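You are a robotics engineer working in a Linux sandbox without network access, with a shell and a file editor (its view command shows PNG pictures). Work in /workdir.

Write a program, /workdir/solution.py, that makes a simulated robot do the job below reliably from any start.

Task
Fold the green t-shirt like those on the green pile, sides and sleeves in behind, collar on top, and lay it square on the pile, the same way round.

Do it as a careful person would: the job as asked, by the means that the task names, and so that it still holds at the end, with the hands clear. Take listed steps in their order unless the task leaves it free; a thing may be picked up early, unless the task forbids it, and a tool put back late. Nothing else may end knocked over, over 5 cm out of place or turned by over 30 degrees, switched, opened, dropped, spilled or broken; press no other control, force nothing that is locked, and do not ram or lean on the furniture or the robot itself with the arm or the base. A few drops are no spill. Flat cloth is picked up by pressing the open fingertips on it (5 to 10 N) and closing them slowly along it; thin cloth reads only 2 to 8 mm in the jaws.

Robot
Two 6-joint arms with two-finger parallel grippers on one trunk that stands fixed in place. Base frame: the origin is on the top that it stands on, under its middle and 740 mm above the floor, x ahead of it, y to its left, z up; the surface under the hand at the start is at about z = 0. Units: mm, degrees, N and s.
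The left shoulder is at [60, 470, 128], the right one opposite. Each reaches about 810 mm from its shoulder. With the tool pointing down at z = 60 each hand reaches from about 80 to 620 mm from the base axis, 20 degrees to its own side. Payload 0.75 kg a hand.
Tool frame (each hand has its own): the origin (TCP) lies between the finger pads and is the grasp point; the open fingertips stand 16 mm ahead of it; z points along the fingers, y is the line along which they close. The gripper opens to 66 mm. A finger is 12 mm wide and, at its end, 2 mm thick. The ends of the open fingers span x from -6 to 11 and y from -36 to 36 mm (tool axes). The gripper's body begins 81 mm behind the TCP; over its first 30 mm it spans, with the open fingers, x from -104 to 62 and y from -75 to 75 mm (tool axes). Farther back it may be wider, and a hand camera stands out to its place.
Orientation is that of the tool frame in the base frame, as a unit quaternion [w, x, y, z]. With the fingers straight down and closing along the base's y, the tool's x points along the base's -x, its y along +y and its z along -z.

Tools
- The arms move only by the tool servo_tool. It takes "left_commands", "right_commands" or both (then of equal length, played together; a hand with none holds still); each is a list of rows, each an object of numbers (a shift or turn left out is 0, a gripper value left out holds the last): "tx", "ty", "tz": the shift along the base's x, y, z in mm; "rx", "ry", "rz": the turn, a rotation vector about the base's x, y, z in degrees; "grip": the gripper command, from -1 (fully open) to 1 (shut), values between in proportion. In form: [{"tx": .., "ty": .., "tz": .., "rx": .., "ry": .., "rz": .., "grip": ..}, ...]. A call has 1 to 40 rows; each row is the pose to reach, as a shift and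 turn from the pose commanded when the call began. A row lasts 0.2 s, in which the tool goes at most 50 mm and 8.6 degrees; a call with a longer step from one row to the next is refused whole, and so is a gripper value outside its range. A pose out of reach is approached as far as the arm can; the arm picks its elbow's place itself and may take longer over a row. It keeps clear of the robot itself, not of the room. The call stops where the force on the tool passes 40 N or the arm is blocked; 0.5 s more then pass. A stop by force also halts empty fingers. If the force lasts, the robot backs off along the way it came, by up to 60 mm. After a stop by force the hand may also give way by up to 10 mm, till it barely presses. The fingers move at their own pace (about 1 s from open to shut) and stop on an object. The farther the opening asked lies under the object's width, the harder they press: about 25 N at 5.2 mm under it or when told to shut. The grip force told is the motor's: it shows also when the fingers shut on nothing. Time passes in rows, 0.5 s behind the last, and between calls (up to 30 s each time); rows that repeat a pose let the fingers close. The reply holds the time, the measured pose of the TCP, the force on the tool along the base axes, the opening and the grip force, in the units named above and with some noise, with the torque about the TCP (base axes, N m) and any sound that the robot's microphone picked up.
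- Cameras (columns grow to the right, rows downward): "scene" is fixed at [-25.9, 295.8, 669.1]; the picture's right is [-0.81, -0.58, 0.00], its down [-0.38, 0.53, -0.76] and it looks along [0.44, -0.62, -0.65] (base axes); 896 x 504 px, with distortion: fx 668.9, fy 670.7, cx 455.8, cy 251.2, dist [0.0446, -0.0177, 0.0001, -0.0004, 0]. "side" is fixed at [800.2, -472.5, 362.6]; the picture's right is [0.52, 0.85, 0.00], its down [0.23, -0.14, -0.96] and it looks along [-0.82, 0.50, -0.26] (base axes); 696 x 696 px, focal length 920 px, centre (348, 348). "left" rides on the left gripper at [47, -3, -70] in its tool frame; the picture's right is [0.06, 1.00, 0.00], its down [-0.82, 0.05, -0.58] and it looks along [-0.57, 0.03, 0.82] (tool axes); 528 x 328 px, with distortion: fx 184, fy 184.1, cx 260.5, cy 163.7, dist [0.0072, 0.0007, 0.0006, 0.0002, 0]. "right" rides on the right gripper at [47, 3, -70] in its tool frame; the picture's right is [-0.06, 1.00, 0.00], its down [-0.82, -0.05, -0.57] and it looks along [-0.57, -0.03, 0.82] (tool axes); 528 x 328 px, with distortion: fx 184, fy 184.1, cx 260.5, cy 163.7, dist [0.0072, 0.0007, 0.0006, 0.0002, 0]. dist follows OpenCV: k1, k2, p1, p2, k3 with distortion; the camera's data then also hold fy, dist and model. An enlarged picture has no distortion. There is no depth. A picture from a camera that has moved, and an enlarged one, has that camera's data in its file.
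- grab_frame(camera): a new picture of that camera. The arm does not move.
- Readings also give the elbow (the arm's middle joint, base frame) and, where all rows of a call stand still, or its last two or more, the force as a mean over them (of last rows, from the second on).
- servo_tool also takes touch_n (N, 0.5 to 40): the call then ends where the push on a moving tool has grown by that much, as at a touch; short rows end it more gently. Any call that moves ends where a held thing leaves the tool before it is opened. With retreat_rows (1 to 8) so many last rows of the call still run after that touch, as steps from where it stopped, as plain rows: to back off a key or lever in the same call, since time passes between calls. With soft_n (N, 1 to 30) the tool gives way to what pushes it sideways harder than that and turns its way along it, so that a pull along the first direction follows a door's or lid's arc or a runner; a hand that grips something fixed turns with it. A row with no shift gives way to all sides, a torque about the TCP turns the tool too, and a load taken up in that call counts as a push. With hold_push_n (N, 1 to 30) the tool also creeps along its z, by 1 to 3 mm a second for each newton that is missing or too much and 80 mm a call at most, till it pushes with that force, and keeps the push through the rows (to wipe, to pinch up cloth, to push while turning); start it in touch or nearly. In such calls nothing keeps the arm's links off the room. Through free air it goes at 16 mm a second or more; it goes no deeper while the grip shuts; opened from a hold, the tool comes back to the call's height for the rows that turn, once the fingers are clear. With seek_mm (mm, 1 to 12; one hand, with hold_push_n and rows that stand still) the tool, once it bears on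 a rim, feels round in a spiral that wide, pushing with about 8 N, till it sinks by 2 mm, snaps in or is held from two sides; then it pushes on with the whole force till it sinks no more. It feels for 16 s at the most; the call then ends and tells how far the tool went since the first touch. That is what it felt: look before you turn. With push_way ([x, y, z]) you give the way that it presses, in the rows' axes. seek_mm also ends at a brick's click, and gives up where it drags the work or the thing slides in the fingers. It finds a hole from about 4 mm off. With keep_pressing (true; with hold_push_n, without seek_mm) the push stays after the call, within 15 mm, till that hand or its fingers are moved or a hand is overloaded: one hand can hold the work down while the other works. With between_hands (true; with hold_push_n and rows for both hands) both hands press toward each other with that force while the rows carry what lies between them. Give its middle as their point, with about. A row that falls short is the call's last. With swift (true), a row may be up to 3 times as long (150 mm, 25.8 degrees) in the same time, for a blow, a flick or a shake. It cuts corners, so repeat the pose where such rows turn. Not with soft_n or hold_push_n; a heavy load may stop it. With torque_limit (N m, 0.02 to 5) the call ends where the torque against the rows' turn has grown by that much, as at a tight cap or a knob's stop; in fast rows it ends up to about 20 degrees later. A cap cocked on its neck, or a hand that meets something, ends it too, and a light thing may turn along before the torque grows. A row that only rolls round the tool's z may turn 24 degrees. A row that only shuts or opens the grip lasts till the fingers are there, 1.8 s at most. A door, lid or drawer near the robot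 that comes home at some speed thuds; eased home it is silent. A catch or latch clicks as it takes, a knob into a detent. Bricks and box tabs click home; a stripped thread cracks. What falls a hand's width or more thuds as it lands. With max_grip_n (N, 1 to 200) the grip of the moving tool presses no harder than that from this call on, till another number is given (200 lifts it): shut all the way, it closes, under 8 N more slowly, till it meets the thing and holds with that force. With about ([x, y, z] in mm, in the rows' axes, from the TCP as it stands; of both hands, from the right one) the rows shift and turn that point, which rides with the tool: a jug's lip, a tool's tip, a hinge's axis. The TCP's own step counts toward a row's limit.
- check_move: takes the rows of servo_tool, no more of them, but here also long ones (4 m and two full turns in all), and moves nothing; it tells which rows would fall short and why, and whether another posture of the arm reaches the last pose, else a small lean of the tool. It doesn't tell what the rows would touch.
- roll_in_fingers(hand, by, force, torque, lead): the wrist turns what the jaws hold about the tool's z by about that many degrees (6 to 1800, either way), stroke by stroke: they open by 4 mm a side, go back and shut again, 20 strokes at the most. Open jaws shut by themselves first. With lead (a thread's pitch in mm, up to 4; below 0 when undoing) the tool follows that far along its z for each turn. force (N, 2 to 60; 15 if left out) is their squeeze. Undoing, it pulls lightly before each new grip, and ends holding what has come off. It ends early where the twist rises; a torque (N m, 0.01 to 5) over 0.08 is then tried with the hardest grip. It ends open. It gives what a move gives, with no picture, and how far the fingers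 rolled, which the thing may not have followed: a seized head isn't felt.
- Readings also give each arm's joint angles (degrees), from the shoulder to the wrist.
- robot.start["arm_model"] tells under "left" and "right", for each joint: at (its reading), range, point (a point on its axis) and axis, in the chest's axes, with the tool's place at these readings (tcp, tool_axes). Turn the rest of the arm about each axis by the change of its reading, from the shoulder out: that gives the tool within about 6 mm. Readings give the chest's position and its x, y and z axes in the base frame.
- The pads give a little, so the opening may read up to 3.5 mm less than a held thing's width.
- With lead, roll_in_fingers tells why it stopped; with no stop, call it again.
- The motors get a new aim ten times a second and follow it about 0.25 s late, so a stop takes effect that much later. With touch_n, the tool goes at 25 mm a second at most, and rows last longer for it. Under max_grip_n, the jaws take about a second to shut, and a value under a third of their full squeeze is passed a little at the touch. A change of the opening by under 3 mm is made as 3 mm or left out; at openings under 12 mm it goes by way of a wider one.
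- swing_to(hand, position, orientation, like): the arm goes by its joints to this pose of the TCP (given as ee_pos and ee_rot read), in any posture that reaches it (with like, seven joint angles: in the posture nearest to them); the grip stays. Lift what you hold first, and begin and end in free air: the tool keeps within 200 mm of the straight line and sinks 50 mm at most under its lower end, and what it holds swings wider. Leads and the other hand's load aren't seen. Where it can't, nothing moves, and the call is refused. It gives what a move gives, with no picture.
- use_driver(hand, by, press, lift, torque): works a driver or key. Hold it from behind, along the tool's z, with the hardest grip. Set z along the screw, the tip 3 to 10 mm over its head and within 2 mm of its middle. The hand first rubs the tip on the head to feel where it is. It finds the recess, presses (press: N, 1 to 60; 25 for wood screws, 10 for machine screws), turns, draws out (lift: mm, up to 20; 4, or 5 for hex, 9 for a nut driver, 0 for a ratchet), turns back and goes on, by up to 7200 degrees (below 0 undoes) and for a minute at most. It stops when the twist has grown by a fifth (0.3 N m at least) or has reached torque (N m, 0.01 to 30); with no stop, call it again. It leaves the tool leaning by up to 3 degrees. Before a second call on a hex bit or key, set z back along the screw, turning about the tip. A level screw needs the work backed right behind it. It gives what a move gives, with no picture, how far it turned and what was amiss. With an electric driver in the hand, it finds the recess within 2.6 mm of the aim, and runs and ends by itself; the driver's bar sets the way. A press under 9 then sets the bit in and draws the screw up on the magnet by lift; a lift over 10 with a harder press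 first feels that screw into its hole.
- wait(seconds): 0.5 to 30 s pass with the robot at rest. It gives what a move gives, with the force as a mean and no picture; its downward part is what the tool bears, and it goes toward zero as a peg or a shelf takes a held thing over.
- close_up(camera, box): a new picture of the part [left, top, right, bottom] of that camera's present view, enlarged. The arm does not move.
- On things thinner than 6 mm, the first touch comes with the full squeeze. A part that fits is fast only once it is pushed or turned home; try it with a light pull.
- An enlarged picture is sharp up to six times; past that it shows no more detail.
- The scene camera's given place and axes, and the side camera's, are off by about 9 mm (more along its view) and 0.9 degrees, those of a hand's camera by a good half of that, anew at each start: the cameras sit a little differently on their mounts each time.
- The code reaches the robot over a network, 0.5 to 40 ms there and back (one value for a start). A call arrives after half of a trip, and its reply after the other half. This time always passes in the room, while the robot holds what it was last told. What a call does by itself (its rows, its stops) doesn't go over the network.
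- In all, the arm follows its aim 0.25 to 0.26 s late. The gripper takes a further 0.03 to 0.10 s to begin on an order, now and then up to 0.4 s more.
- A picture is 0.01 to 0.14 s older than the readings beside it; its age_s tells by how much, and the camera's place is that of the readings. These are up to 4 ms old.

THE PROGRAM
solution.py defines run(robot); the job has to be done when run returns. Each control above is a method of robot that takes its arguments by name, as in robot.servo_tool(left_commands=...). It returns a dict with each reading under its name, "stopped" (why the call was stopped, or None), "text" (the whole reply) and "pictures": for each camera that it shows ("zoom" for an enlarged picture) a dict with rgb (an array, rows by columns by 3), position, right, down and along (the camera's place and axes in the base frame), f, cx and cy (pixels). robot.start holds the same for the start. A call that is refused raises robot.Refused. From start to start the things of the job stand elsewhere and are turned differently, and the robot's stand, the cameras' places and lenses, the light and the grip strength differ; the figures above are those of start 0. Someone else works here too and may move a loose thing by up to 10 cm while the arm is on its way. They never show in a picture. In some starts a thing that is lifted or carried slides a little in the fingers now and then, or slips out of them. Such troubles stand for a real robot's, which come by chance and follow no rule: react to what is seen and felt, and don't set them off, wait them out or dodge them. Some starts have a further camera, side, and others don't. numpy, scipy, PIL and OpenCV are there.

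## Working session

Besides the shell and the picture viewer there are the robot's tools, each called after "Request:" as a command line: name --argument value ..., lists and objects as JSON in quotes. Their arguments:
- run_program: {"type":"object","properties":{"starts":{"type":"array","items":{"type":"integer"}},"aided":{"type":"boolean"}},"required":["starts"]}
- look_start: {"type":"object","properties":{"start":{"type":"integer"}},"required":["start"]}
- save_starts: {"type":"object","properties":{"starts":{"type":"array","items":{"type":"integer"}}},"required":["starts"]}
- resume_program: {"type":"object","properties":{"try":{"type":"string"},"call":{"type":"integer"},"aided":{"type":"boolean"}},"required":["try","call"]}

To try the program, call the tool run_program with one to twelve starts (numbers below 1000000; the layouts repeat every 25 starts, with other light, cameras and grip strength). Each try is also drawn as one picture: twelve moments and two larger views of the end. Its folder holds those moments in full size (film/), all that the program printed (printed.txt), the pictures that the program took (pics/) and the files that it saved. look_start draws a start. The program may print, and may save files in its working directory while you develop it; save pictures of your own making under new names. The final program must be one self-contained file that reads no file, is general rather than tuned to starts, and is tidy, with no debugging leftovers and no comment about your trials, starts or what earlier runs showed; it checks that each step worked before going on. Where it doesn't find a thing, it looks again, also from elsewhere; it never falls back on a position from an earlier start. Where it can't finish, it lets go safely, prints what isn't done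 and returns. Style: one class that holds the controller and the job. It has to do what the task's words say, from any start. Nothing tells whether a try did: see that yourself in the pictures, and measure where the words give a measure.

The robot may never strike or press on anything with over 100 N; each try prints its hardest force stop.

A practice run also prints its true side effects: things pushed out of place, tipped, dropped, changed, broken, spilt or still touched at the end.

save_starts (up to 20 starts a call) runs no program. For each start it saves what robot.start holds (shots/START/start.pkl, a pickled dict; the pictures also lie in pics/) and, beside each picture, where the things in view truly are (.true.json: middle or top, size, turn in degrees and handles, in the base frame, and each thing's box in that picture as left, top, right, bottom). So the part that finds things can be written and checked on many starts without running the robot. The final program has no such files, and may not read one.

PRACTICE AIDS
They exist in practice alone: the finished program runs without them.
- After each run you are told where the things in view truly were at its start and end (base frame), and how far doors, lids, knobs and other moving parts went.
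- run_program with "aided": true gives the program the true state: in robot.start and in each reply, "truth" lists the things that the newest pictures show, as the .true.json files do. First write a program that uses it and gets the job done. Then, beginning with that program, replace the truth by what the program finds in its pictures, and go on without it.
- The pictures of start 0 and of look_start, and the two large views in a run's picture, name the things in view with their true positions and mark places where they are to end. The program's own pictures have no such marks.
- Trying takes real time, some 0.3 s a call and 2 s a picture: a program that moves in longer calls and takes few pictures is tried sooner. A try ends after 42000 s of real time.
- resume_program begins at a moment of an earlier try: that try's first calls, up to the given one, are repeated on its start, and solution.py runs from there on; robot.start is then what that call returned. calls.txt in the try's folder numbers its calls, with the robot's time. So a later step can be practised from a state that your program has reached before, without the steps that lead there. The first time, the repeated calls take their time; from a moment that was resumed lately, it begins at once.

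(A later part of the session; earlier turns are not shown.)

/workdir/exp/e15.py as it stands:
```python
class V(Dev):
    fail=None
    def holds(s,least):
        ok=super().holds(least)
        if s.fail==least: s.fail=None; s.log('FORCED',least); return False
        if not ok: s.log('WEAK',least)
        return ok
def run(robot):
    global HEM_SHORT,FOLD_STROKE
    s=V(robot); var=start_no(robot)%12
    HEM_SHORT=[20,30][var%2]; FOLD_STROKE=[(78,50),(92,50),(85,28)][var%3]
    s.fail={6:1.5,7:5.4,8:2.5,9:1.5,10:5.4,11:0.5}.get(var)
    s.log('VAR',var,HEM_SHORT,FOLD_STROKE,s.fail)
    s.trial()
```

```bash
cd /workdir && ls && wc -l src/*.py exp/e15.py solution.py && cat src/core.py
```

```text
exp
pics
runs
shots
solution.py
src
start0
tools
view
   375 src/core.py
   353 src/core_015.py
   354 src/core_016.py
   192 src/dev.py
   461 src/job.py
   342 src/job_015.py
   365 src/job_016.py
    76 src/wrap.py
    55 src/wrap_016.py
    14 exp/e15.py
   926 solution.py
  3513 total
from types import SimpleNamespace

import cv2
import numpy as np
from scipy.ndimage import map_coordinates
from scipy.spatial.transform import Rotation

HANDS = ("left", "right")
SIDE = {"left": 1, "right": -1}
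PARK = {"left": [300, 400, 280, -20, 0, 0], "right": [300, -420, 280, 20, 0, 0]}
UP = np.array([0.0, 0.0, 1.0])
ALONG, ACROSS = 0, 1
TIP = 16.0            # fingertips ahead of the TCP
OPENING = 66.0
STEP = 2.0            # mesh of the grids on which pictures are measured
CLOTH_Z = 2.5         # height at which the border of flat cloth is seen

EASE = 8.0                                  # extra width between the side folds, for the cloth in their bends
CUFF_DROP = {"left": 28.0, "right": 36.0}   # a cuff is let go this high, clear of the layers under it
HEM_SHORT = 24.0                            # the hem is laid this far short of the neck's tips
HOLD_BACK = 48.0                            # the folded shirt is held this far behind the neck's tips
FOLD_STROKE = 80, 45
WORK_SPOT = np.array([258.0, -135.0])       # both hands can take the folded shirt here
PILE_SPOT = 145.0, 5.0                      # y and heading at which both hands reach over the pile

# Half the outline of a t-shirt, (along from its middle toward the hem, across), as a first guess for the fit:
# neck line, shoulder, the cuff's two ends, armpit, hem corner.
TEE = np.array([[-209, 0], [-212, 25], [-218, 42], [-226, 52], [-212, 70], [-187, 135], [-157, 195],
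                [-115, 263], [-21, 204], [-38, 166], [226, 166]], float)
NECK, CUFF_TOP, CUFF_LOW, ARMPIT, HEM = 3, 7, 8, 9, 10

# Expected size of an arm's errors: six joint zeros, then the turn and shift of its camera on the mount.
ARM_SPREAD = np.r_[np.radians([1.5, 1.5, 1.5, 2.5, 2.0, 2.5]), np.radians([0.5] * 3), [3.0] * 3]


class ShirtFolder:
    class Failed(Exception):
        """A step could not be done."""

    def __init__(self, robot):
        self.robot = robot
        self.state = robot.start
        self.links, self.mount, self.errors, self.aim, self.yaw, self.taken = {}, {}, {}, {}, {}, {}
        self.shirt = self.pile = self.packet = self.top = self.narrowest = None
        for hand in HANDS:
            model = robot.start["arm_model"][hand]
            points = np.array(model["point"] + [model["tcp"]], float) + robot.start["chest position"]
            shoulder, elbow, wrist, tcp = points[[1, 3, 5, 7]]
            self.links[hand] = shoulder, *np.linalg.norm([elbow - shoulder, wrist - elbow, tcp - wrist], axis=1)
            self.aim[hand] = self.reading(hand)
            self.mount[hand] = np.linalg.inv(self.aim[hand]) @ self.given_pose(robot.start["pictures"][hand])
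            self.errors[hand] = np.zeros(12)
            self.yaw[hand] = 0.0

    # ------------------------------------------------------------------ geometry

    @staticmethod
    def frame(rotation, position):
        pose = np.eye(4)
        pose[:3, :3], pose[:3, 3] = rotation, position
        return pose

    @staticmethod
    def turn(vector):
        return cv2.Rodrigues(np.asarray(vector, float))[0]

    @staticmethod
    def way(degrees):
        return np.array([np.cos(np.radians(degrees)), np.sin(np.radians(degrees))])

    def axes(self, degrees):
        return np.array([self.way(degrees), self.way(degrees + 90)])

    @staticmethod
    def heading(vector):
        return np.degrees(np.arctan2(vector[1], vector[0]))

    def pose_of(self, place):
        """A place is (x, y, z of the fingertips, yaw, lean of the tips toward x, toward y)."""
        rotation = (self.turn(np.radians([place[5], -place[4], 0])) @ self.turn(UP * np.radians(place[3]))
                    @ np.diag([-1.0, 1.0, -1.0]))
        return self.frame(rotation, place[:3] - TIP * rotation[:, 2])

    def place_of(self, pose, near_yaw):
        fingers = pose[:3, 2]
        lean = fingers[:2] / max(np.hypot(*fingers[:2]), 1e-9) * np.degrees(np.arccos(np.clip(-fingers[2], -1, 1)))
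        yaw = self.heading(self.turn(np.radians([-lean[1], lean[0], 0])) @ -pose[:3, 0])
        return np.r_[pose[:3, 3] + TIP * fingers, near_yaw + (yaw - near_yaw + 180) % 360 - 180, lean]

    def joints(self, hand, pose):
        """The six joint axes, and a point on each, with the tool at this pose."""
        shoulder, upper, fore, tool = self.links[hand]
        wrist = pose[:3, 3] - tool * pose[:3, 2]
        span = np.linalg.norm(wrist - shoulder)
        out = (wrist - shoulder) / span
        pitch = np.array([-out[1], out[0], 0]) / np.hypot(*out[:2])
        along = (upper ** 2 - fore ** 2 + span ** 2) / (2 * span)
        elbow = shoulder + out * along + np.cross(out, pitch) * np.sqrt(max(upper ** 2 - along ** 2, 0))
        forearm = (wrist - elbow) / np.linalg.norm(wrist - elbow)
        bend = np.cross(forearm, pose[:3, 2])
        axes = UP, pitch, pitch, forearm, bend / np.linalg.norm(bend), pose[:3, 2]
        return axes, (shoulder, shoulder, elbow, wrist, wrist, wrist)

    def true_pose(self, hand, pose, errors=None, joints=None):
        """Where the tool is when the motors read this pose."""
        errors = self.errors[hand] if errors is None else errors
        change = np.eye(4)
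        for axis, point, angle in zip(*(joints or self.joints(hand, pose)), errors):
            rotation = self.turn(axis * angle)
            change = change @ self.frame(rotation, point - rotation @ point)
        return change @ pose

    def motor_pose(self, hand, place):
        """What the motors must read for the fingertips to be at this place."""
        wanted = pose = self.pose_of(place)
        for _ in range(3):
            pose = pose @ np.linalg.inv(self.true_pose(hand, pose)) @ wanted
        return pose

    def reading(self, hand):
        w, x, y, z = self.state[hand + "_ee_rot"]
        return self.frame(Rotation.from_quat([x, y, z, w]).as_matrix(), self.state[hand + "_ee_pos"])

    def where(self, hand):
        return self.place_of(self.true_pose(hand, self.reading(hand)), self.yaw[hand])

    def aimed(self, hand):
        return self.place_of(self.true_pose(hand, self.aim[hand]), self.yaw[hand])

    def spare_reach(self, hand, place):
        shoulder, upper, fore, tool = self.links[hand]
        pose = self.motor_pose(hand, place)
        return upper + fore - np.linalg.norm(pose[:3, 3] - tool * pose[:3, 2] - shoulder)

    def reachable(self, hand, place, margin=7):
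        """The place, with the fingers leaning away from the shoulder as far as the arm and its wrist need."""
        place = np.array(place, float)
        outward = place[:2] - self.links[hand][0][:2]
        for _ in range(60):
            axes = self.joints(hand, self.motor_pose(hand, place))[0]
            if self.spare_reach(hand, place) >= margin and axes[3] @ axes[5] > np.cos(np.radians(116)):
                break
            place[4:] += outward / np.linalg.norm(outward)
        return place

    # ------------------------------------------------------------------ motion

    def rows_through(self, starts, legs, speed):
        """Places row by row for hands that go through their waypoints in step."""
        rows = {hand: [] for hand in legs}
        last = dict(starts)
        for index in range(max(map(len, legs.values()))):
            goals = {hand: np.asarray(way[min(index, len(way) - 1)], float) for hand, way in legs.items()}
            steps = [goals[hand] - last[hand] for hand in legs]
            count = max(1, *(int(np.ceil(max(np.linalg.norm(s[:3]) / speed, np.linalg.norm(s[3:]) / 7.8)))
                             for s in steps))
            for hand, step in zip(legs, steps):
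                rows[hand] += [last[hand] + step * (k + 1) / count for k in range(count)]
            last = goals
        return rows

    def play(self, rows, grips=None, **options):
        """Send rows of places, with openings in mm, as shifts from the pose last aimed at."""
        for first in range(0, len(next(iter(rows.values()))), 40):
            commands = {}
            for hand, places in rows.items():
                base, commands[hand + "_commands"] = self.aim[hand], []
                for index, place in enumerate(places[first:first + 40], first):
                    pose = self.motor_pose(hand, place)
                    twist = Rotation.from_matrix(pose[:3, :3] @ base[:3, :3].T).as_rotvec(degrees=True)
                    row = dict(zip(("tx", "ty", "tz", "rx", "ry", "rz"),
                                   map(float, (*(pose[:3, 3] - base[:3, 3]), *twist))))
                    if grips and hand in grips:
                        opening = np.broadcast_to(grips[hand], len(places))[index]
                        row["grip"] = float(np.clip(1 - 2 * opening / OPENING, -1, 1))
                    commands[hand + "_commands"].append(row)
                self.aim[hand], self.yaw[hand] = pose, place[3]
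            self.state = self.robot.servo_tool(**commands, **options)
            if self.state["stopped"] or "out of reach" in self.state["text"]:
                for hand in rows:
                    self.aim[hand] = self.reading(hand)
                return False
        return True

    def move(self, legs, speed=44.0, grips=None, free=True, **options):
        """Go through waypoints. A free hand starts from where it is, which takes out what it lagged behind."""
        if free:
            self.aim.update({hand: self.reading(hand) for hand in legs})
        return self.play(self.rows_through({hand: self.aimed(hand) for hand in legs}, legs, speed), grips, **options)

    def go(self, legs, **options):
        return self.move({hand: [self.reachable(hand, place) for place in way] for hand, way in legs.items()}, **options)

    def drag(self, hand, stretches, force, speed):
        """Press the fingertips down and slide them through stretches of places, at whatever height they bear."""
        press = dict(hold_push_n=force, push_way=[0, 0, -1])
        self.play({hand: [self.aimed(hand)] * 5}, **press)
        for places in stretches:
            level = self.where(hand)[2]
            if not self.go({hand: [np.r_[place[:2], level, place[3:]] for place in places]}, speed=speed, **press):
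                break

    def rise(self, hands, height):
        self.go({hand: [self.where(hand) + np.r_[height * UP, 0, 0, 0]] for hand in hands})

    def park(self, *hands):
        self.go({hand: [PARK[hand]] for hand in hands}, grips=dict.fromkeys(hands, OPENING))

    # ------------------------------------------------------------------ pictures

    def given_pose(self, picture):
        left, _, right = np.linalg.svd(np.array([picture["right"], picture["down"], picture["along"]], float).T)
        return self.frame(left @ right, picture["position"])

    def look(self, hand):
        picture = self.robot.grab_frame(camera=hand)["pictures"][hand]
        return self.view_of(hand, picture)

    def look_from(self, hand, place):
        self.go({hand: [place]}, grips={hand: OPENING})
        self.state = self.robot.wait(seconds=0.5)
        return self.look(hand)

    def view_of(self, hand, picture):
        view = dict(picture, hand=hand, tool=self.given_pose(picture) @ np.linalg.inv(self.mount[hand]))
        view["joints"] = self.joints(hand, view["tool"])
        view["lens"] = (np.array([[picture["f"], 0, picture["cx"]], [0, picture.get("fy", picture["f"]), picture["cy"]],
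                                  [0, 0, 1.0]]), np.array(picture.get("dist", np.zeros(5)), float))
        return view

    def camera_pose(self, view, errors=None):
        hand = view["hand"]
        errors = self.errors[hand] if errors is None else errors
        return (self.true_pose(hand, view["tool"], errors, view["joints"]) @ self.mount[hand]
                @ self.frame(self.turn(errors[6:9]), errors[9:]))

    @staticmethod
    def rays(view, pixels):
        flat = cv2.undistortPoints(np.asarray(pixels, float).reshape(-1, 1, 2), *view["lens"]).reshape(-1, 2)
        return np.c_[flat, np.ones(len(flat))]

    @staticmethod
    def on_level(camera, rays, height):
        ways = rays @ camera[:3, :3].T
        return camera[:2, 3] + ways[:, :2] * ((height - camera[2, 3]) / np.minimum(ways[:, 2], -0.02))[:, None]

    def pixels_of(self, view, points):
        camera = self.camera_pose(view)
        local = (points - camera[:3, 3]) @ camera[:3, :3]
        x, y = (local[..., k] / np.maximum(local[..., 2], 1.0) for k in (0, 1))
        matrix, (k1, k2, p1, p2, _) = view["lens"]
        square = np.minimum(x * x + y * y, 5.0)
        scale = 1 + k1 * square + k2 * square ** 2
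        x, y = (x * scale + 2 * p1 * x * y + p2 * (square + 2 * x * x),
                y * scale + 2 * p2 * x * y + p1 * (square + 2 * y * y))
        return (matrix[0, 0] * x + matrix[0, 2]).astype(np.float32), (matrix[1, 1] * y + matrix[1, 2]).astype(np.float32)

    @staticmethod
    def is_green(rgb):
        smooth = cv2.GaussianBlur(rgb.astype(np.float32), (0, 0), 0.7)
        return (smooth[..., 1] - smooth[..., ::2].max(axis=2)) / (smooth[..., 1] + 12) > 0.16

    def border(self, view):
        """Rays to the border between green cloth and the light top, and to points just outside it."""
        green = self.is_green(view["rgb"]).astype(np.uint8)
        contours = [c[:, 0] for c in cv2.findContours(green, cv2.RETR_EXTERNAL, cv2.CHAIN_APPROX_NONE)[0]
                    if cv2.contourArea(c) > 200]
        if not contours:
            return np.zeros((0, 3)), np.zeros((0, 3))
        points = np.vstack(contours)[::3]
        points = points[(points > 4).all(axis=1) & (points < np.array(green.shape[::-1]) - 5).all(axis=1)]
        slope = np.dstack(np.gradient(cv2.GaussianBlur(green.astype(np.float32), (0, 0), 1.5))[::-1])
        outward = -slope[points[:, 1], points[:, 0]]
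        outward /= np.linalg.norm(outward, axis=1, keepdims=True) + 1e-9
        offsets = np.arange(-3, 4.01, 0.5)
        samples = points[:, None] + outward[:, None] * offsets[:, None]
        profile = map_coordinates(view["rgb"][..., ::2].sum(axis=2, dtype=float), samples.T[::-1], order=1).T
        dark, light = profile[:, :2].mean(axis=1), profile[:, -2:].mean(axis=1)
        share = np.clip((light[:, None] - profile) / (light - dark + 1e-6)[:, None], 0, 1)
        points = points + outward * (offsets[0] - 0.25 + 0.5 * share.sum(axis=1))[:, None]
        clear = (light > dark + 60) & (light > 140)
        if not clear.any():
            return np.zeros((0, 3)), np.zeros((0, 3))
        return self.rays(view, points[clear]), self.rays(view, (points + outward[:, ::-1] * [-1, 1])[clear])

    def plan_view(self, view, grid, height):
        """The picture redrawn on a grid of table points, and for each: 1 cloth, -1 bare, 0 hidden."""
        columns, rows = self.pixels_of(view, np.dstack([grid, np.full(grid.shape[:2], height)]))
        light = cv2.erode(cv2.blur(view["rgb"], (3, 3)).min(axis=2), np.ones((2, 2))) > 62
        kind = np.where(self.is_green(view["rgb"]), 1.0, -1.0 * light).astype(np.float32)
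        return cv2.remap(view["rgb"], columns, rows, cv2.INTER_LINEAR), cv2.remap(kind, columns, rows, cv2.INTER_LINEAR)

    def grid(self, middle, heading, half_length, half_width, step):
        """Table points in rows along the heading and columns to its left."""
        along, across = np.meshgrid(np.arange(-half_length, half_length + 0.1, step),
                                    np.arange(-half_width, half_width + 0.1, step), indexing="ij")
        return middle + along[..., None] * self.way(heading) + across[..., None] * self.way(heading + 90)

    # ------------------------------------------------------------------ the open shirt and the arms' errors

    def outline(self, shirt):
        """A shirt is (x, y, heading from neck to hem, its half outline); this gives its corners, anticlockwise."""
        half = shirt[3:].reshape(-1, 2)
        whole = np.vstack([half[:0:-1], half * [1, -1]])
        return shirt[:2] + whole @ np.array([self.way(shirt[2]), self.way(shirt[2] + 90)])

    def match_shirt(self, view):
        """The rough place of the open shirt in one picture, or None."""
        step, reach = 6.0, 372.0
        grid = self.grid(np.array([300.0, 0.0]), 0, 600, 840, step)
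        kind = self.plan_view(view, grid, CLOTH_Z)[1]
        best = 0.35, None
        for heading in range(-180, 180, 5):
            corners = np.int32((self.outline(np.r_[0, 0, heading, TEE.ravel()])[:, ::-1] + reach) / step + 0.5)
            inside = cv2.fillPoly(np.zeros((int(2 * reach / step) + 1,) * 2, np.float32), [corners], 1.0)
            score = cv2.matchTemplate(kind, 2 * inside - cv2.dilate(inside, np.ones((9, 9))), cv2.TM_CCORR)
            row, column = np.unravel_index(score.argmax(), score.shape)
            if score.max() / inside.sum() > best[0]:
                best = score.max() / inside.sum(), np.r_[grid[row, column] + reach, heading, TEE.ravel()]
        return best[1]

    def nearest_sides(self, view, errors, corners):
        """For each border point of a view: the side of the outline that it faces alike, and how far off it is."""
        camera = self.camera_pose(view, errors)
        points, ahead = (self.on_level(camera, rays, CLOTH_Z) for rays in view["border"])
        tangents = (points - ahead) / np.linalg.norm(ahead - points, axis=1, keepdims=True)
        sides = np.roll(corners, -1, axis=0) - corners
        lengths = np.linalg.norm(sides, axis=1)
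        offsets = points[:, None] - corners
        share = np.clip((offsets * sides).sum(axis=2) / lengths ** 2, 0, 1)
        gaps = np.linalg.norm(offsets - share[..., None] * sides, axis=2)
        gaps[tangents @ (sides / lengths[:, None]).T < 0.75] = 1e3
        pixel = np.linalg.norm(np.c_[points - camera[:2, 3], np.full(len(points), camera[2, 3])], axis=1) / view["f"]
        return gaps.argmin(axis=1), gaps.min(axis=1), pixel

    def adjust(self, views, shirt, gates, fit_arms=True):
        """Fit the shirt's outline and both arms' errors to the borders in all views."""
        guess = np.r_[shirt[:3], TEE.ravel(), np.zeros(24)]
        shape_spread = np.full(TEE.shape, 8.0)
        shape_spread[0, 1] = 0.01
        spread = np.r_[200, 200, 30, shape_spread.ravel(), ARM_SPREAD, ARM_SPREAD]
        values = np.r_[shirt, self.errors["left"], self.errors["right"]]
        own = {"left": slice(len(shirt), len(shirt) + 12), "right": slice(len(shirt) + 12, None)}
        free = np.arange(len(values) if fit_arms else 3)
        for gate in gates:
            normal, pull = np.diag(spread ** -2.0), (guess - values) / spread ** 2
            nudges = np.diag(spread * 1e-4)
            outlines = [self.outline((values + nudge)[:len(shirt)]) for nudge in nudges[:len(shirt)]]
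            corners = self.outline(values[:len(shirt)])
            for view in views:
                part = own[view["hand"]]
                side, gap, pixel = self.nearest_sides(view, values[part], corners)
                near = gap < gate
                view["matched"] = np.sum(gap < 3)
                side, pixel, rays = side[near], pixel[near], view["border"][0][near]

                def misfit(corners, points):
                    run, off = (np.roll(corners, -1, axis=0) - corners)[side], points - corners[side]
                    return (run[:, 0] * off[:, 1] - run[:, 1] * off[:, 0]) / np.linalg.norm(run, axis=1)

                points = self.on_level(self.camera_pose(view, values[part]), rays, CLOTH_Z)
                now = misfit(corners, points)
                slopes = np.zeros((len(now), len(values)))
                for k, other in enumerate(outlines):
                    slopes[:, k] = (misfit(other, points) - now) / nudges[k, k]
                for k in range(len(values))[part]:
                    camera = self.camera_pose(view, (values + nudges[k])[part])
                    slopes[:, k] = (misfit(corners, self.on_level(camera, rays, CLOTH_Z)) - now) / nudges[k, k]
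                weight = 1 / (9 * (1 + (0.5 * pixel) ** 2 + (gate / 6) ** 2) * (1 + (3 * now / gate) ** 2))
                normal += slopes.T * weight @ slopes
                pull -= slopes.T @ (weight * now)
            values[free] += np.linalg.solve(normal[np.ix_(free, free)], pull[free])
        for hand in HANDS:
            self.errors[hand] = values[own[hand]]
        return values[:len(shirt)]
```

```bash
cd /workdir && cat src/job.py
```

```text
    def survey_shirt(self):
        """Find the open shirt. Its outline, seen from eight poses, also shows the errors of both arms."""
        tour = {"right": [[-155, 0, 284, 0, 0, 0], [15, -150, 145, 90, 0, 0],
                          [195, 0, 185, 175, 5, 9], [15, -30, 185, -70, 0, 10]],
                "left": [[-155, 100, 284, 0, 0, 0], [15, 150, 145, -90, 0, 0],
                         [135, 100, 135, -170, 10, -17], [15, 70, 185, 80, 0, -20]]}
        self.park(*HANDS)
        for _ in range(3):
            shirt, views = self.spot_shirt(), []
            middle = np.r_[shirt[:2], 0, 0, 0, 0]
            for hand, places in tour.items():
                for place in places:
                    views.append(self.look_from(hand, middle + place))
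                    views[-1]["border"] = self.border(views[-1])
                    shirt = self.adjust(views, shirt, (60, 40, 25, 12))
                self.park(hand)
            self.shirt = self.adjust(views, shirt, (8, 5, 5))
            if min(view["matched"] for view in views) >= 60:
                return
            self.errors = {hand: np.zeros(12) for hand in HANDS}
        raise self.Failed("the views of the open shirt do not agree")

    def spot_shirt(self):
        for hand, y in (("right", -100), ("right", -250), ("left", 100)):
            shirt = self.match_shirt(self.look_from(hand, [130, y, 284, 0, 0, 0]))
            if shirt is not None:
                return shirt
            self.park(hand)
        raise self.Failed("no open green t-shirt was seen")

    def overlook(self, hand):
        """Look over the whole shirt and, while enough of its outline shows, take up any shift of it."""
        view = self.look_from(hand, np.r_[self.on_shirt(-155, 50 + 50 * SIDE[hand]), 284, self.shirt[2], 0, 0])
        view["border"] = self.border(view)
        shirt = self.adjust([view], self.shirt, (20, 10, 6), fit_arms=False)
        if view["matched"] < 70:
            rough = self.match_shirt(view)
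            if rough is not None:
                shirt = self.adjust([view], np.r_[rough[:3], self.shirt[3:]], (40, 20, 10, 6), fit_arms=False)
        if view["matched"] >= 70:
            self.shirt = shirt
        return view

    def on_shirt(self, along, across):
        return self.shirt[:2] + np.array([along, across]) @ self.axes(self.shirt[2])

    def open_area(self, view, grid, heading, height):
        """The grid points that the open shirt covers in a view, with a rim round them."""
        eye = self.camera_pose(view)[:3, 3]
        seen = eye[:2] + (self.outline(self.shirt) - eye[:2]) * (eye[2] - height) / (eye[2] - CLOTH_Z)
        corners = np.int32((seen - grid[0, 0]) @ self.axes(heading).T / STEP)[:, ::-1].copy()
        area = cv2.fillPoly(np.zeros(grid.shape[:2], np.uint8), [corners], 1)
        return cv2.polylines(area, [corners], True, 1, thickness=11) > 0

    def cloth_beyond(self, view, side, line):
        """The shirt's points (along, outward) that lie clearly outside a side's fold line."""
        grid = self.grid(self.shirt[:2], self.shirt[2], 260, 300, STEP)
        cloth = (self.plan_view(view, grid, 6)[1] > 0) & self.open_area(view, grid, self.shirt[2], 6)
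        cloth = cv2.morphologyEx(np.uint8(cloth), cv2.MORPH_OPEN, np.ones((7, 7))) > 0
        points = (grid[cloth] - self.shirt[:2]) @ self.axes(self.shirt[2]).T * [1, side]
        return points[points[:, 1] > line + 25]

    # ------------------------------------------------------------------ folded things

    def patches(self, view, middle, heading, height):
        """The table points of each green patch round a place, but for the shirt while the pile is sought."""
        grid = self.grid(np.asarray(middle, float), heading, 330, 330, STEP)
        green = cv2.morphologyEx(np.uint8(self.plan_view(view, grid, height)[1] > 0), cv2.MORPH_OPEN, np.ones((2, 2)))
        if self.pile is None:
            green[self.open_area(view, grid, heading, height)] = 0
        count, labels = cv2.connectedComponents(cv2.morphologyEx(green, cv2.MORPH_CLOSE, np.ones((25, 3))))
        patches = [grid[(labels == label) & (green > 0)] for label in range(1, count)]
        return [points for points in patches if len(points) * STEP ** 2 > 12000]

    def measure(self, view, middle, heading, height):
        """The box round the folded thing nearest to a place, with the thing's points in the box's axes, or None."""
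        patches = self.patches(view, middle, heading, height)
        points = min(patches, key=lambda patch: np.linalg.norm(patch.mean(axis=0) - middle), default=None)
        if points is None or np.linalg.norm(points.mean(axis=0) - middle) > 160:
            return None

        def area(angle):
            return np.prod(np.ptp(np.percentile(points[::3] @ self.axes(angle).T, [1.5, 98.5], axis=0), axis=0))

        heading = min(heading + np.arange(-44, 45, 4.0), key=area)
        heading = min(heading + np.arange(-3, 3.1, 0.5), key=area)
        box = SimpleNamespace(heading=heading, height=height, view=view, points=points @ self.axes(heading).T)
        near, far = np.sort(box.points[:, 0])[[2, -3]] + [-2, 2]
        right, left = self.extent(box, ACROSS, near + 20, far - 20)
        centre = np.array([near + far, right + left]) / 2
        box.middle, box.length, box.width = centre @ self.axes(heading), far - near, left - right
        box.points -= centre
        return box

    @staticmethod
    def extent(box, axis, start, end):
        """Where the thing in a box begins and ends along one axis, over a stretch of the other."""
        cuts = [box.points[abs(box.points[:, 1 - axis] - station) < 2, axis] for station in np.arange(start, end + 1, 4)]
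        ends = [(cut.min() - 0.5, cut.max() + 0.5) for cut in cuts if len(cut)]
        return np.median(ends, axis=0) if ends else np.zeros(2)

    def collar_lead(self, box):
        """Above 0 where the collar is at a box's far end: the neck line is hollow between its tips, a fold is not."""
        stations = np.arange(-64, 65, 4)
        ends = np.array([self.extent(box, ALONG, station, station) for station in stations]) * [-1, 1]
        tips = (ends[stations > 30].max(axis=0) + ends[stations < -30].max(axis=0)) / 2
        hollows = np.clip(tips - ends[abs(stations) <= 40], 0, None)
        near, far = np.ma.masked_greater(hollows, 25).mean(axis=0).filled(0)
        return far - near

    def on_box(self, box, along, across):
        return box.middle + np.array([along, across]) @ self.axes(box.heading)

    def inspect(self, hand, middle, heading, height, what):
        """Measure a folded thing from above, following it if it is not where it was thought."""
        for shift in (0, 0, 0, SIDE[hand] * 100, 0, -SIDE[hand] * 100, 0):
            spot = middle + shift * self.way(heading + 90)
            place = np.r_[spot - 48 * self.way(heading), 235 + height, heading, -10 * self.way(heading)]
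            box = self.measure(self.look_from(hand, place), spot, heading, height)
            if box is not None:
                if not shift and np.linalg.norm(box.middle - middle) < 25 and abs(box.heading - heading) < 12:
                    return box
                middle, heading = box.middle, box.heading
        raise self.Failed(f"the {what} was not found")

    def top_of(self, box):
        """The level at which a second view of a thing's print agrees best with the first."""
        place = np.r_[self.on_box(box, 45, -80), 235 + box.height, box.heading, -10 * self.way(box.heading)]
        views = box.view, self.look_from("left", place)
        grid = self.grid(box.middle, box.heading, 0.42 * box.length, 0.42 * box.width, STEP)

        def likeness(height):
            (first, seen), (second, also_seen) = (self.plan_view(view, grid, height) for view in views)
            both = cv2.erode(np.uint8((seen != 0) & (also_seen != 0)), np.ones((5, 5))) > 0
            return np.corrcoef(first[both].sum(axis=1), second[both].sum(axis=1))[0, 1] if both.sum() > 500 else -1

        return max(np.arange(10.0, 130.0, 2.0), key=likeness) + 5

    def find_pile(self):
        """Find the green patch that is not the open shirt, and measure it and its height."""
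        for place in ([200, 300, 260, 0, 0, 0], [230, 150, 260, 0, 0, 0], [300, 400, 260, 0, 0, 0]):
            patches = self.patches(self.look_from("left", place), [330, 250], 0, 30)
            if patches:
                pile = self.inspect("left", max(patches, key=len).mean(axis=0), 0.0, 30, "pile")
                self.top = self.top_of(pile)
                self.pile = self.measure(pile.view, pile.middle, pile.heading, self.top - 10)
                if self.collar_lead(self.pile) > 4:
                    raise self.Failed("the pile's collars point away from the robot")
                return
        raise self.Failed("no green pile was seen")

    # ------------------------------------------------------------------ grips

    def pinch(self, spots, opening):
        """Pinch an edge. A spot is (the inner finger's point, the heading over the edge, yaw, lean)."""
        def place(hand, width, above=0):
            point, outward, yaw, lean = spots[hand]
            return np.r_[point + self.way(outward) * max(width, 6) / 2, 6 + above, yaw, lean]

        return self.shut(place, spots, opening, 5)

    def clamp(self, spots):
        """Take all layers of an edge: the inner finger pins them while the outer one sweeps along the table."""
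        def place(hand, width, above=0):
            point, outward, yaw = spots[hand]
            half = max(width, 6) / 2
            tilt = np.arcsin(min(3 / half, 0.42))
            return np.r_[point + self.way(outward) * half * np.cos(tilt), above + 10 - half * np.sin(tilt),
                         yaw, -self.way(outward) * np.degrees(tilt)]

        return self.shut(place, spots, 62, 10)

    def shut(self, place, hands, opening, count):
        """Come down on the cloth and close along it."""
        widths = [opening] * 3 + list(np.linspace(opening, 0, count + 1)[1:]) + [0, 0]
        self.go({hand: [place(hand, opening, 80), place(hand, opening, 26)] for hand in hands},
                grips=dict.fromkeys(hands, opening))
        done = (self.move({hand: [place(hand, opening)] for hand in hands}, speed=15)
                and self.play({hand: [place(hand, width) for width in widths] for hand in hands},
                              dict.fromkeys(hands, widths), hold_push_n=7, push_way=[0, 0, -1]))
        for hand in hands:
            self.aim[hand][2, 3] = self.reading(hand)[2, 3] - 8 * done
            self.taken[hand] = self.aimed(hand) * [1, 1, 0, 1, 1, 1] + [0, 0, 6, 0, 0, 0]
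        return done

    def holds(self, least):
        """Whether each hand that has shut has at least this much cloth in its jaws."""
        return all(least <= self.state[hand + "_width"] < 14 for hand in self.taken)

    def carry(self, steps, speed):
        """Take the held cloth through steps of one place a hand."""
        return self.go({hand: [step[hand] for step in steps] for hand in self.taken}, speed=speed, free=False)

    def let_go(self, shift):
        """Open on the spot and draw the fingers off along the way that the held edge has to fall."""
        ends, self.taken = {hand: self.aimed(hand) for hand in self.taken}, {}
        self.play({hand: [end] * 3 + [self.reachable(hand, end + np.r_[shift * share, 0, 0, 0], 2)
                                      for share in (0.3, 0.6, 1)] for hand, end in ends.items()},
                  dict.fromkeys(ends, 36))
        self.go({hand: [end + np.r_[shift + 50 * UP, 0, 0, 0]] for hand, end in ends.items()})

    def put_back(self):
        """Bring what the hands still hold back to where they took it, and let go."""
        self.go({hand: self.arc(self.aimed(hand), place + np.r_[8 * UP, 0, 0, 0], 0.4, 4)
                 for hand, place in self.taken.items()}, speed=30, free=False)
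        self.let_go(25 * UP)

    @staticmethod
    def arc(start, end, rise, count):
        """Places along an arc whose height is this share of half its span."""
        shares = np.arange(1, count + 1) / count
        places = start + (end - start) * (0.3 * (1 - np.cos(np.pi * shares)) + 0.4 * shares)[:, None]
        places[:, 2] += rise * np.linalg.norm((end - start)[:2]) / 2 * np.sin(np.pi * shares)
        return places

    # ------------------------------------------------------------------ the folds

    def fold_side(self, hand):
        """Swing the cuff across the back, which takes the whole side over; then fold in what still lies outside."""
        side, line = SIDE[hand], (self.pile.width + EASE) / 2
        half = self.shirt[3:].reshape(-1, 2)
        cuff = half[CUFF_TOP] + 0.43 * (half[CUFF_LOW] - half[CUFF_TOP]) - [0, 20]
        for tries_left in range(3, -1, -1):
            outside = self.cloth_beyond(self.overlook(hand), side, line)
            if len(outside) * STEP ** 2 < 300:
                return
            if not tries_left:
                raise self.Failed(f"the {hand} side does not stay folded")
            if np.linalg.norm(outside - cuff, axis=1).min() < 5:
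                self.swing_over(hand, *cuff, line)
            else:
                along, across = outside[outside[:, 1] > outside[:, 1].max() - 10].mean(axis=0)
                self.swing_over(hand, min(along, half[HEM, 0] - 18), across - 14, line)

    def swing_over(self, hand, along, across, line):
        """Pinch the shirt's edge at this point and swing it briskly over a fold line."""
        side, heading = SIDE[hand], self.shirt[2]
        spot = self.on_shirt(along, side * across), heading + 90 * side, heading, [0, 0]
        if not (self.pinch({hand: spot}, 36) and self.holds(0.8)):
            self.let_go(25 * UP)
            return
        span, lean = 2 * (across - line), {"left": -40, "right": -20}[hand]
        start = self.taken[hand]
        end = self.reachable(hand, np.r_[self.on_shirt(along - 0.055 * span, side * (across - span)), CUFF_DROP[hand],
                                         heading, lean * self.way(heading + 90)], 0)
        last, rows = self.aim[hand][:3, 3], []
        for place, share in zip([*self.arc(start, end, 0.5, 2), end], (0.5, 1, 1)):
            place = np.r_[place[:3], start[3:] + (end[3:] - start[3:]) * share]
            step = self.motor_pose(hand, place)[:3, 3] - last
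            place[:3] -= step * max(0, 1 - 147 / max(np.linalg.norm(step), 1))
            last = self.motor_pose(hand, place)[:3, 3]
            rows.append(place)
        self.play({hand: rows}, swift=True)
        self.let_go(np.r_[-12 * side * self.way(heading + 90), 30])

    def fold_sides(self):
        for hand in HANDS:
            self.fold_side(hand)
            if hand == "left":
                self.park(hand)

    def fold_half(self):
        """Carry the hem in both hands up to the shoulders."""
        for least in (1.5, 1.2, 0.7):
            strip = self.measure(self.overlook("right"), self.shirt[:2], self.shirt[2], 7)
            if strip is None or strip.length < 1.7 * self.pile.length or strip.width > self.pile.width + 60:
                raise self.Failed("the shirt does not lie in a straight strip")
            if self.carry_hem(strip, least):
                self.let_go(np.r_[-22 * self.way(strip.heading), 16])
                self.go({"left": [[220, 120, 150, -60, 0, 0], PARK["left"]], "right": [[200, -200, 150, 60, 0, 0]]})
                return self.check_packet(self.on_box(strip, -strip.length / 4, 0), strip.heading)
            self.put_back()
            self.park("left")
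        raise self.Failed("the hem could not be held")

    def carry_hem(self, strip, least):
        heading, neck = strip.heading, -strip.length / 2
        hem = self.extent(strip, ALONG, -16, 16)[1]
        shoulders = self.extent(strip, ACROSS, neck + 40, neck + 115)
        corners = self.extent(strip, ACROSS, hem - 70, hem - 15)
        self.narrowest = min(np.ptp(corners), np.ptp(shoulders))
        spread, lean = np.ptp(corners) / 2 - 24, {"left": -33, "right": 26}
        self.go({"right": [np.r_[self.on_box(strip, 15, -150), 150, 90, 0, 20]]})
        if not self.pinch({hand: (self.on_box(strip, hem - 14, corners.mean() + side * spread), heading,
                                  heading - 90 * side, lean[hand] * self.way(heading + 90))
                           for hand, side in SIDE.items()}, 38):
            return False
        ends = {hand: np.r_[self.on_box(strip, neck + HEM_SHORT + 20, shoulders.mean() + side * spread), 18,
                            heading - 90 * side, np.array([-12, -25 * side]) @ self.axes(heading)]
                for hand, side in SIDE.items()}
        steps = [dict(zip(HANDS, places))
                 for places in zip(*(self.arc(self.taken[hand], ends[hand], 0.55, 8) for hand in HANDS))]
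        return self.carry(steps[:1], 44) and self.holds(least) and self.carry(steps[1:], 44) and self.holds(0.5)

    def check_packet(self, middle, heading):
        """Measure the folded shirt, which has to be about as large as those on the pile."""
        self.packet = self.inspect("right", middle, heading, 12, "folded shirt")
        if self.packet.width > self.packet.length + 10:
            heading = self.packet.heading - np.copysign(90, self.packet.heading)
            self.packet = self.inspect("right", self.packet.middle, heading, 12, "folded shirt")
        if abs(self.packet.length - self.pile.length) > 55 or abs(self.packet.width - self.pile.width) > 55:
            raise self.Failed("the folded shirt is not of the pile's size")

    def turn_round(self):
        """Lead the folded shirt by its open end, under the fingertips, till its fold faces the robot."""
        facing, radius = self.packet.heading, 165
        for _ in range(4):
            lead = radius + 50 - self.packet.length / 2
            first, last = self.packet.middle + lead * self.way(facing), WORK_SPOT - lead * self.way(0)
            places = [np.r_[first + (last - first) * share - radius * self.way(heading), 12, heading, 0, 0]
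                      for share, heading in zip(np.linspace(0, 1, 13), np.linspace(facing, 182, 13))]
            self.go({"right": [places[0] + np.r_[above * UP, 0, 0, 0] for above in (68, 23)]}, grips={"right": OPENING})
            self.go({"right": places[:1]}, speed=15)
            self.drag("right", [places[1:]], 3, 44)
            self.rise(["right"], 100)
            self.check_packet(WORK_SPOT, 0.0)
            facing = self.packet.heading + 180 * (self.collar_lead(self.packet) > -2)
            if abs(facing - 180) < 12 and np.linalg.norm(self.packet.middle - WORK_SPOT) < 45:
                return
        raise self.Failed("the folded shirt did not turn round")

    # ------------------------------------------------------------------ the pile

    def shift_pile(self, pile, y, heading):
        """Slide the pile to this y and heading; gives its new box."""
        for _ in range(3):
            most = 0.25 * abs(y - pile.middle[1])
            turned = pile.heading + np.clip(heading - pile.heading, -most, most)
            pile = self.inspect("left", self.push_pile(pile, y, turned), turned, pile.height, "pile")
            if abs(pile.middle[1] - y) < 15:
                return pile
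        raise self.Failed("the pile does not slide as pushed")

    def push_pile(self, pile, y, heading):
        """Push the pile by a long side with the open left fingers, along an arc; gives the arc's end."""
        headings = np.linspace(pile.heading, heading, 21)
        track = np.cumsum([np.zeros(2)] + [self.way(angle + 90) for angle in (headings[1:] + headings[:-1]) / 2], axis=0)
        track = pile.middle + track * (y - pile.middle[1]) / track[-1, 1]
        side = np.sign(pile.middle[1] - y)

        def place(index, gap, height=9):
            outward = side * self.way(headings[index] + 90)
            return np.r_[track[index] + outward * (self.pile.width / 2 + gap), height, headings[index] - 90, -15 * outward]

        stretches = [[place(index, 11 - 2 * side) for index in stretch]
                     for stretch in ([0], range(2, 7, 2), range(8, 15, 2), range(16, 21, 2))]
        self.go({"left": [place(0, 45, 150), place(0, 45, 70)]}, grips={"left": OPENING})
        self.go({"left": [place(0, 45)]}, speed=25)
        # Drawn toward the shoulder, the fingertips tend to climb the pile; pushed away, they would jam on the table.
        if side < 0:
            self.drag("left", stretches, 2, 22)
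        else:
            all(self.go({"left": places}, speed=22) for places in stretches)
        here = self.where("left")
        back = -side * self.way(here[3])
        self.go({"left": [here + np.r_[out * back, up, 0, 0, 0] for out, up in ((30, 20), (42, 145))]})
        return track[-1]

    def lay_on(self, pile):
        """Take the folded shirt by both sides of its open end, let it hang, and lay it collar up on the pile."""
        for depth, least in ((23, 5.4), (27, 4.4), (31, 3.0)):
            self.check_packet(self.packet.middle, self.packet.heading)
            if self.carry_packet(self.packet, pile, depth, least):
                break
            self.put_back()
            self.park("left")
        else:
            raise self.Failed("the folded shirt could not be held")
        path = (0, 0), (3, 3), (8, 6), (20, 8), (40, 12), (55, 30), (60, 70)
        self.taken, left = {}, self.way(pile.heading + 90)
        self.play({hand: [self.reachable(hand, self.aimed(hand) + np.r_[side * out * left, up, 0, 0, 0])
                          for out, up in path] for hand, side in SIDE.items()},
                  dict.fromkeys(HANDS, [12, 24, 36, 36, 36, 36, 36]))

    def carry_packet(self, packet, pile, depth, least):
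        station = packet.length / 2 - HOLD_BACK
        right, left = self.extent(packet, ACROSS, station - 16, station + 4)
        centre, half = (left + right) / 2, (left - right) / 2
        spread = half - np.clip(2 * half - self.narrowest, 0, 15) - depth
        if not (self.clamp({hand: (self.on_box(packet, station, centre + side * spread), packet.heading + 90 * side,
                                   packet.heading) for hand, side in SIDE.items()}) and self.holds(least)):
            return False

        def both(box, along, height, roll, lean, across=0.0):
            return {hand: np.r_[self.on_box(box, along, across + side * (spread + 8)), height, box.heading - side * roll,
                                -side * lean * self.way(box.heading + 90)] for hand, side in SIDE.items()}

        hang, far, end = self.top + packet.length - HOLD_BACK, packet.length / 2, 5 - station
        lift = [both(packet, station - 5, 45, 20, 30, centre)]
        cross = [both(packet, station - 25, 110, 55, 56, centre), both(packet, station - 60, 190, 80, 70, centre),
                 both(packet, station - 60, hang + 25, 90, 72, 60), both(pile, far + 10, hang + 25, 90, 72)]
        lay = [both(pile, far + 5, hang - 15, 90, 72, -2), both(pile, far - 40, hang - 30, 100, 66),
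               both(pile, far - 100, hang - 85, 115, 55, 3), both(pile, end + 35, self.top + 55, 138, 38, 6),
               both(pile, end, self.top + 16, 162, 33, 6)]
        if not (self.carry(lift, 35) and self.holds(2.5)):
            return False
        if not self.carry(cross, 35) and self.holds(1.0):
            self.carry(cross[-1:], 35)
        if not self.holds(1.0):
            return False
        if not self.carry(lay, 30):
            self.carry(lay[-1:], 30)
        return True

    def smooth(self, pile, along, inner):
        """Stroke across the top, outward on both sides at once."""
        def both(across, above):
            return {hand: [np.r_[self.on_box(pile, along, side * across), self.top + above, pile.heading - 90 * side,
                                 -side * 35 * self.way(pile.heading + 90)]] for hand, side in SIDE.items()}

        self.go(both(100, 110), grips=dict.fromkeys(HANDS, 24))
        self.go(both(inner, 58))
        self.go(both(inner, 17), speed=12)
        self.go(both(78, 17), speed=8)
        self.go(both(92, 105))

    def check_stack(self, whole, pile):
        """The stack has to look as the pile did: as much print on top, the collar at the same end, no larger."""
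        green = [len(box.points) * STEP ** 2 / (box.length * box.width) for box in (whole, pile)]
        if abs(green[0] - green[1]) > 0.09 or self.collar_lead(whole) > 4:
            raise self.Failed("the shirt does not lie collar up on the pile")
        if whole.length > pile.length + 25 or whole.width > pile.width + 35:
            raise self.Failed("the shirt stands out over the pile's edges")

    def stack(self):
        """Only the left hand reaches over the pile, so it is slid near for the laying, and back to its place after."""
        self.park("right")
        home = self.inspect("left", self.pile.middle, self.pile.heading, self.top - 10, "pile")
        whole = pile = self.shift_pile(home, *PILE_SPOT)
        try:
            self.lay_on(pile)
            self.smooth(pile, -62, 52)
            self.smooth(pile, *FOLD_STROKE)
            self.go({"right": [[300, -150, 200, 90, 0, 10], PARK["right"]]})
            whole = self.inspect("left", pile.middle, pile.heading, self.top + 14, "pile")
        finally:
            if self.taken:
                self.put_back()
            self.park("right")
            whole = self.shift_pile(whole, home.middle[1], home.heading)
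        self.check_stack(whole, pile)

    # ------------------------------------------------------------------ the job

    def work(self):
        steps = [("finding the shirt", self.survey_shirt), ("finding the pile", self.find_pile),
                 ("folding in the sides", self.fold_sides), ("folding the shirt in half", self.fold_half),
                 ("turning it round", self.turn_round), ("laying it on the pile", self.stack)]
        for index, (_, step) in enumerate(steps):
            try:
                step()
            except (self.Failed, self.robot.Refused) as error:
                print(f"Stopped: {error}. Not done: {', '.join(name for name, _ in steps[index:])}.")
                if self.taken:
                    self.put_back()
                self.rise(HANDS, 60)
                break
        else:
            print("The shirt lies folded on the pile.")
        self.park(*HANDS)
```

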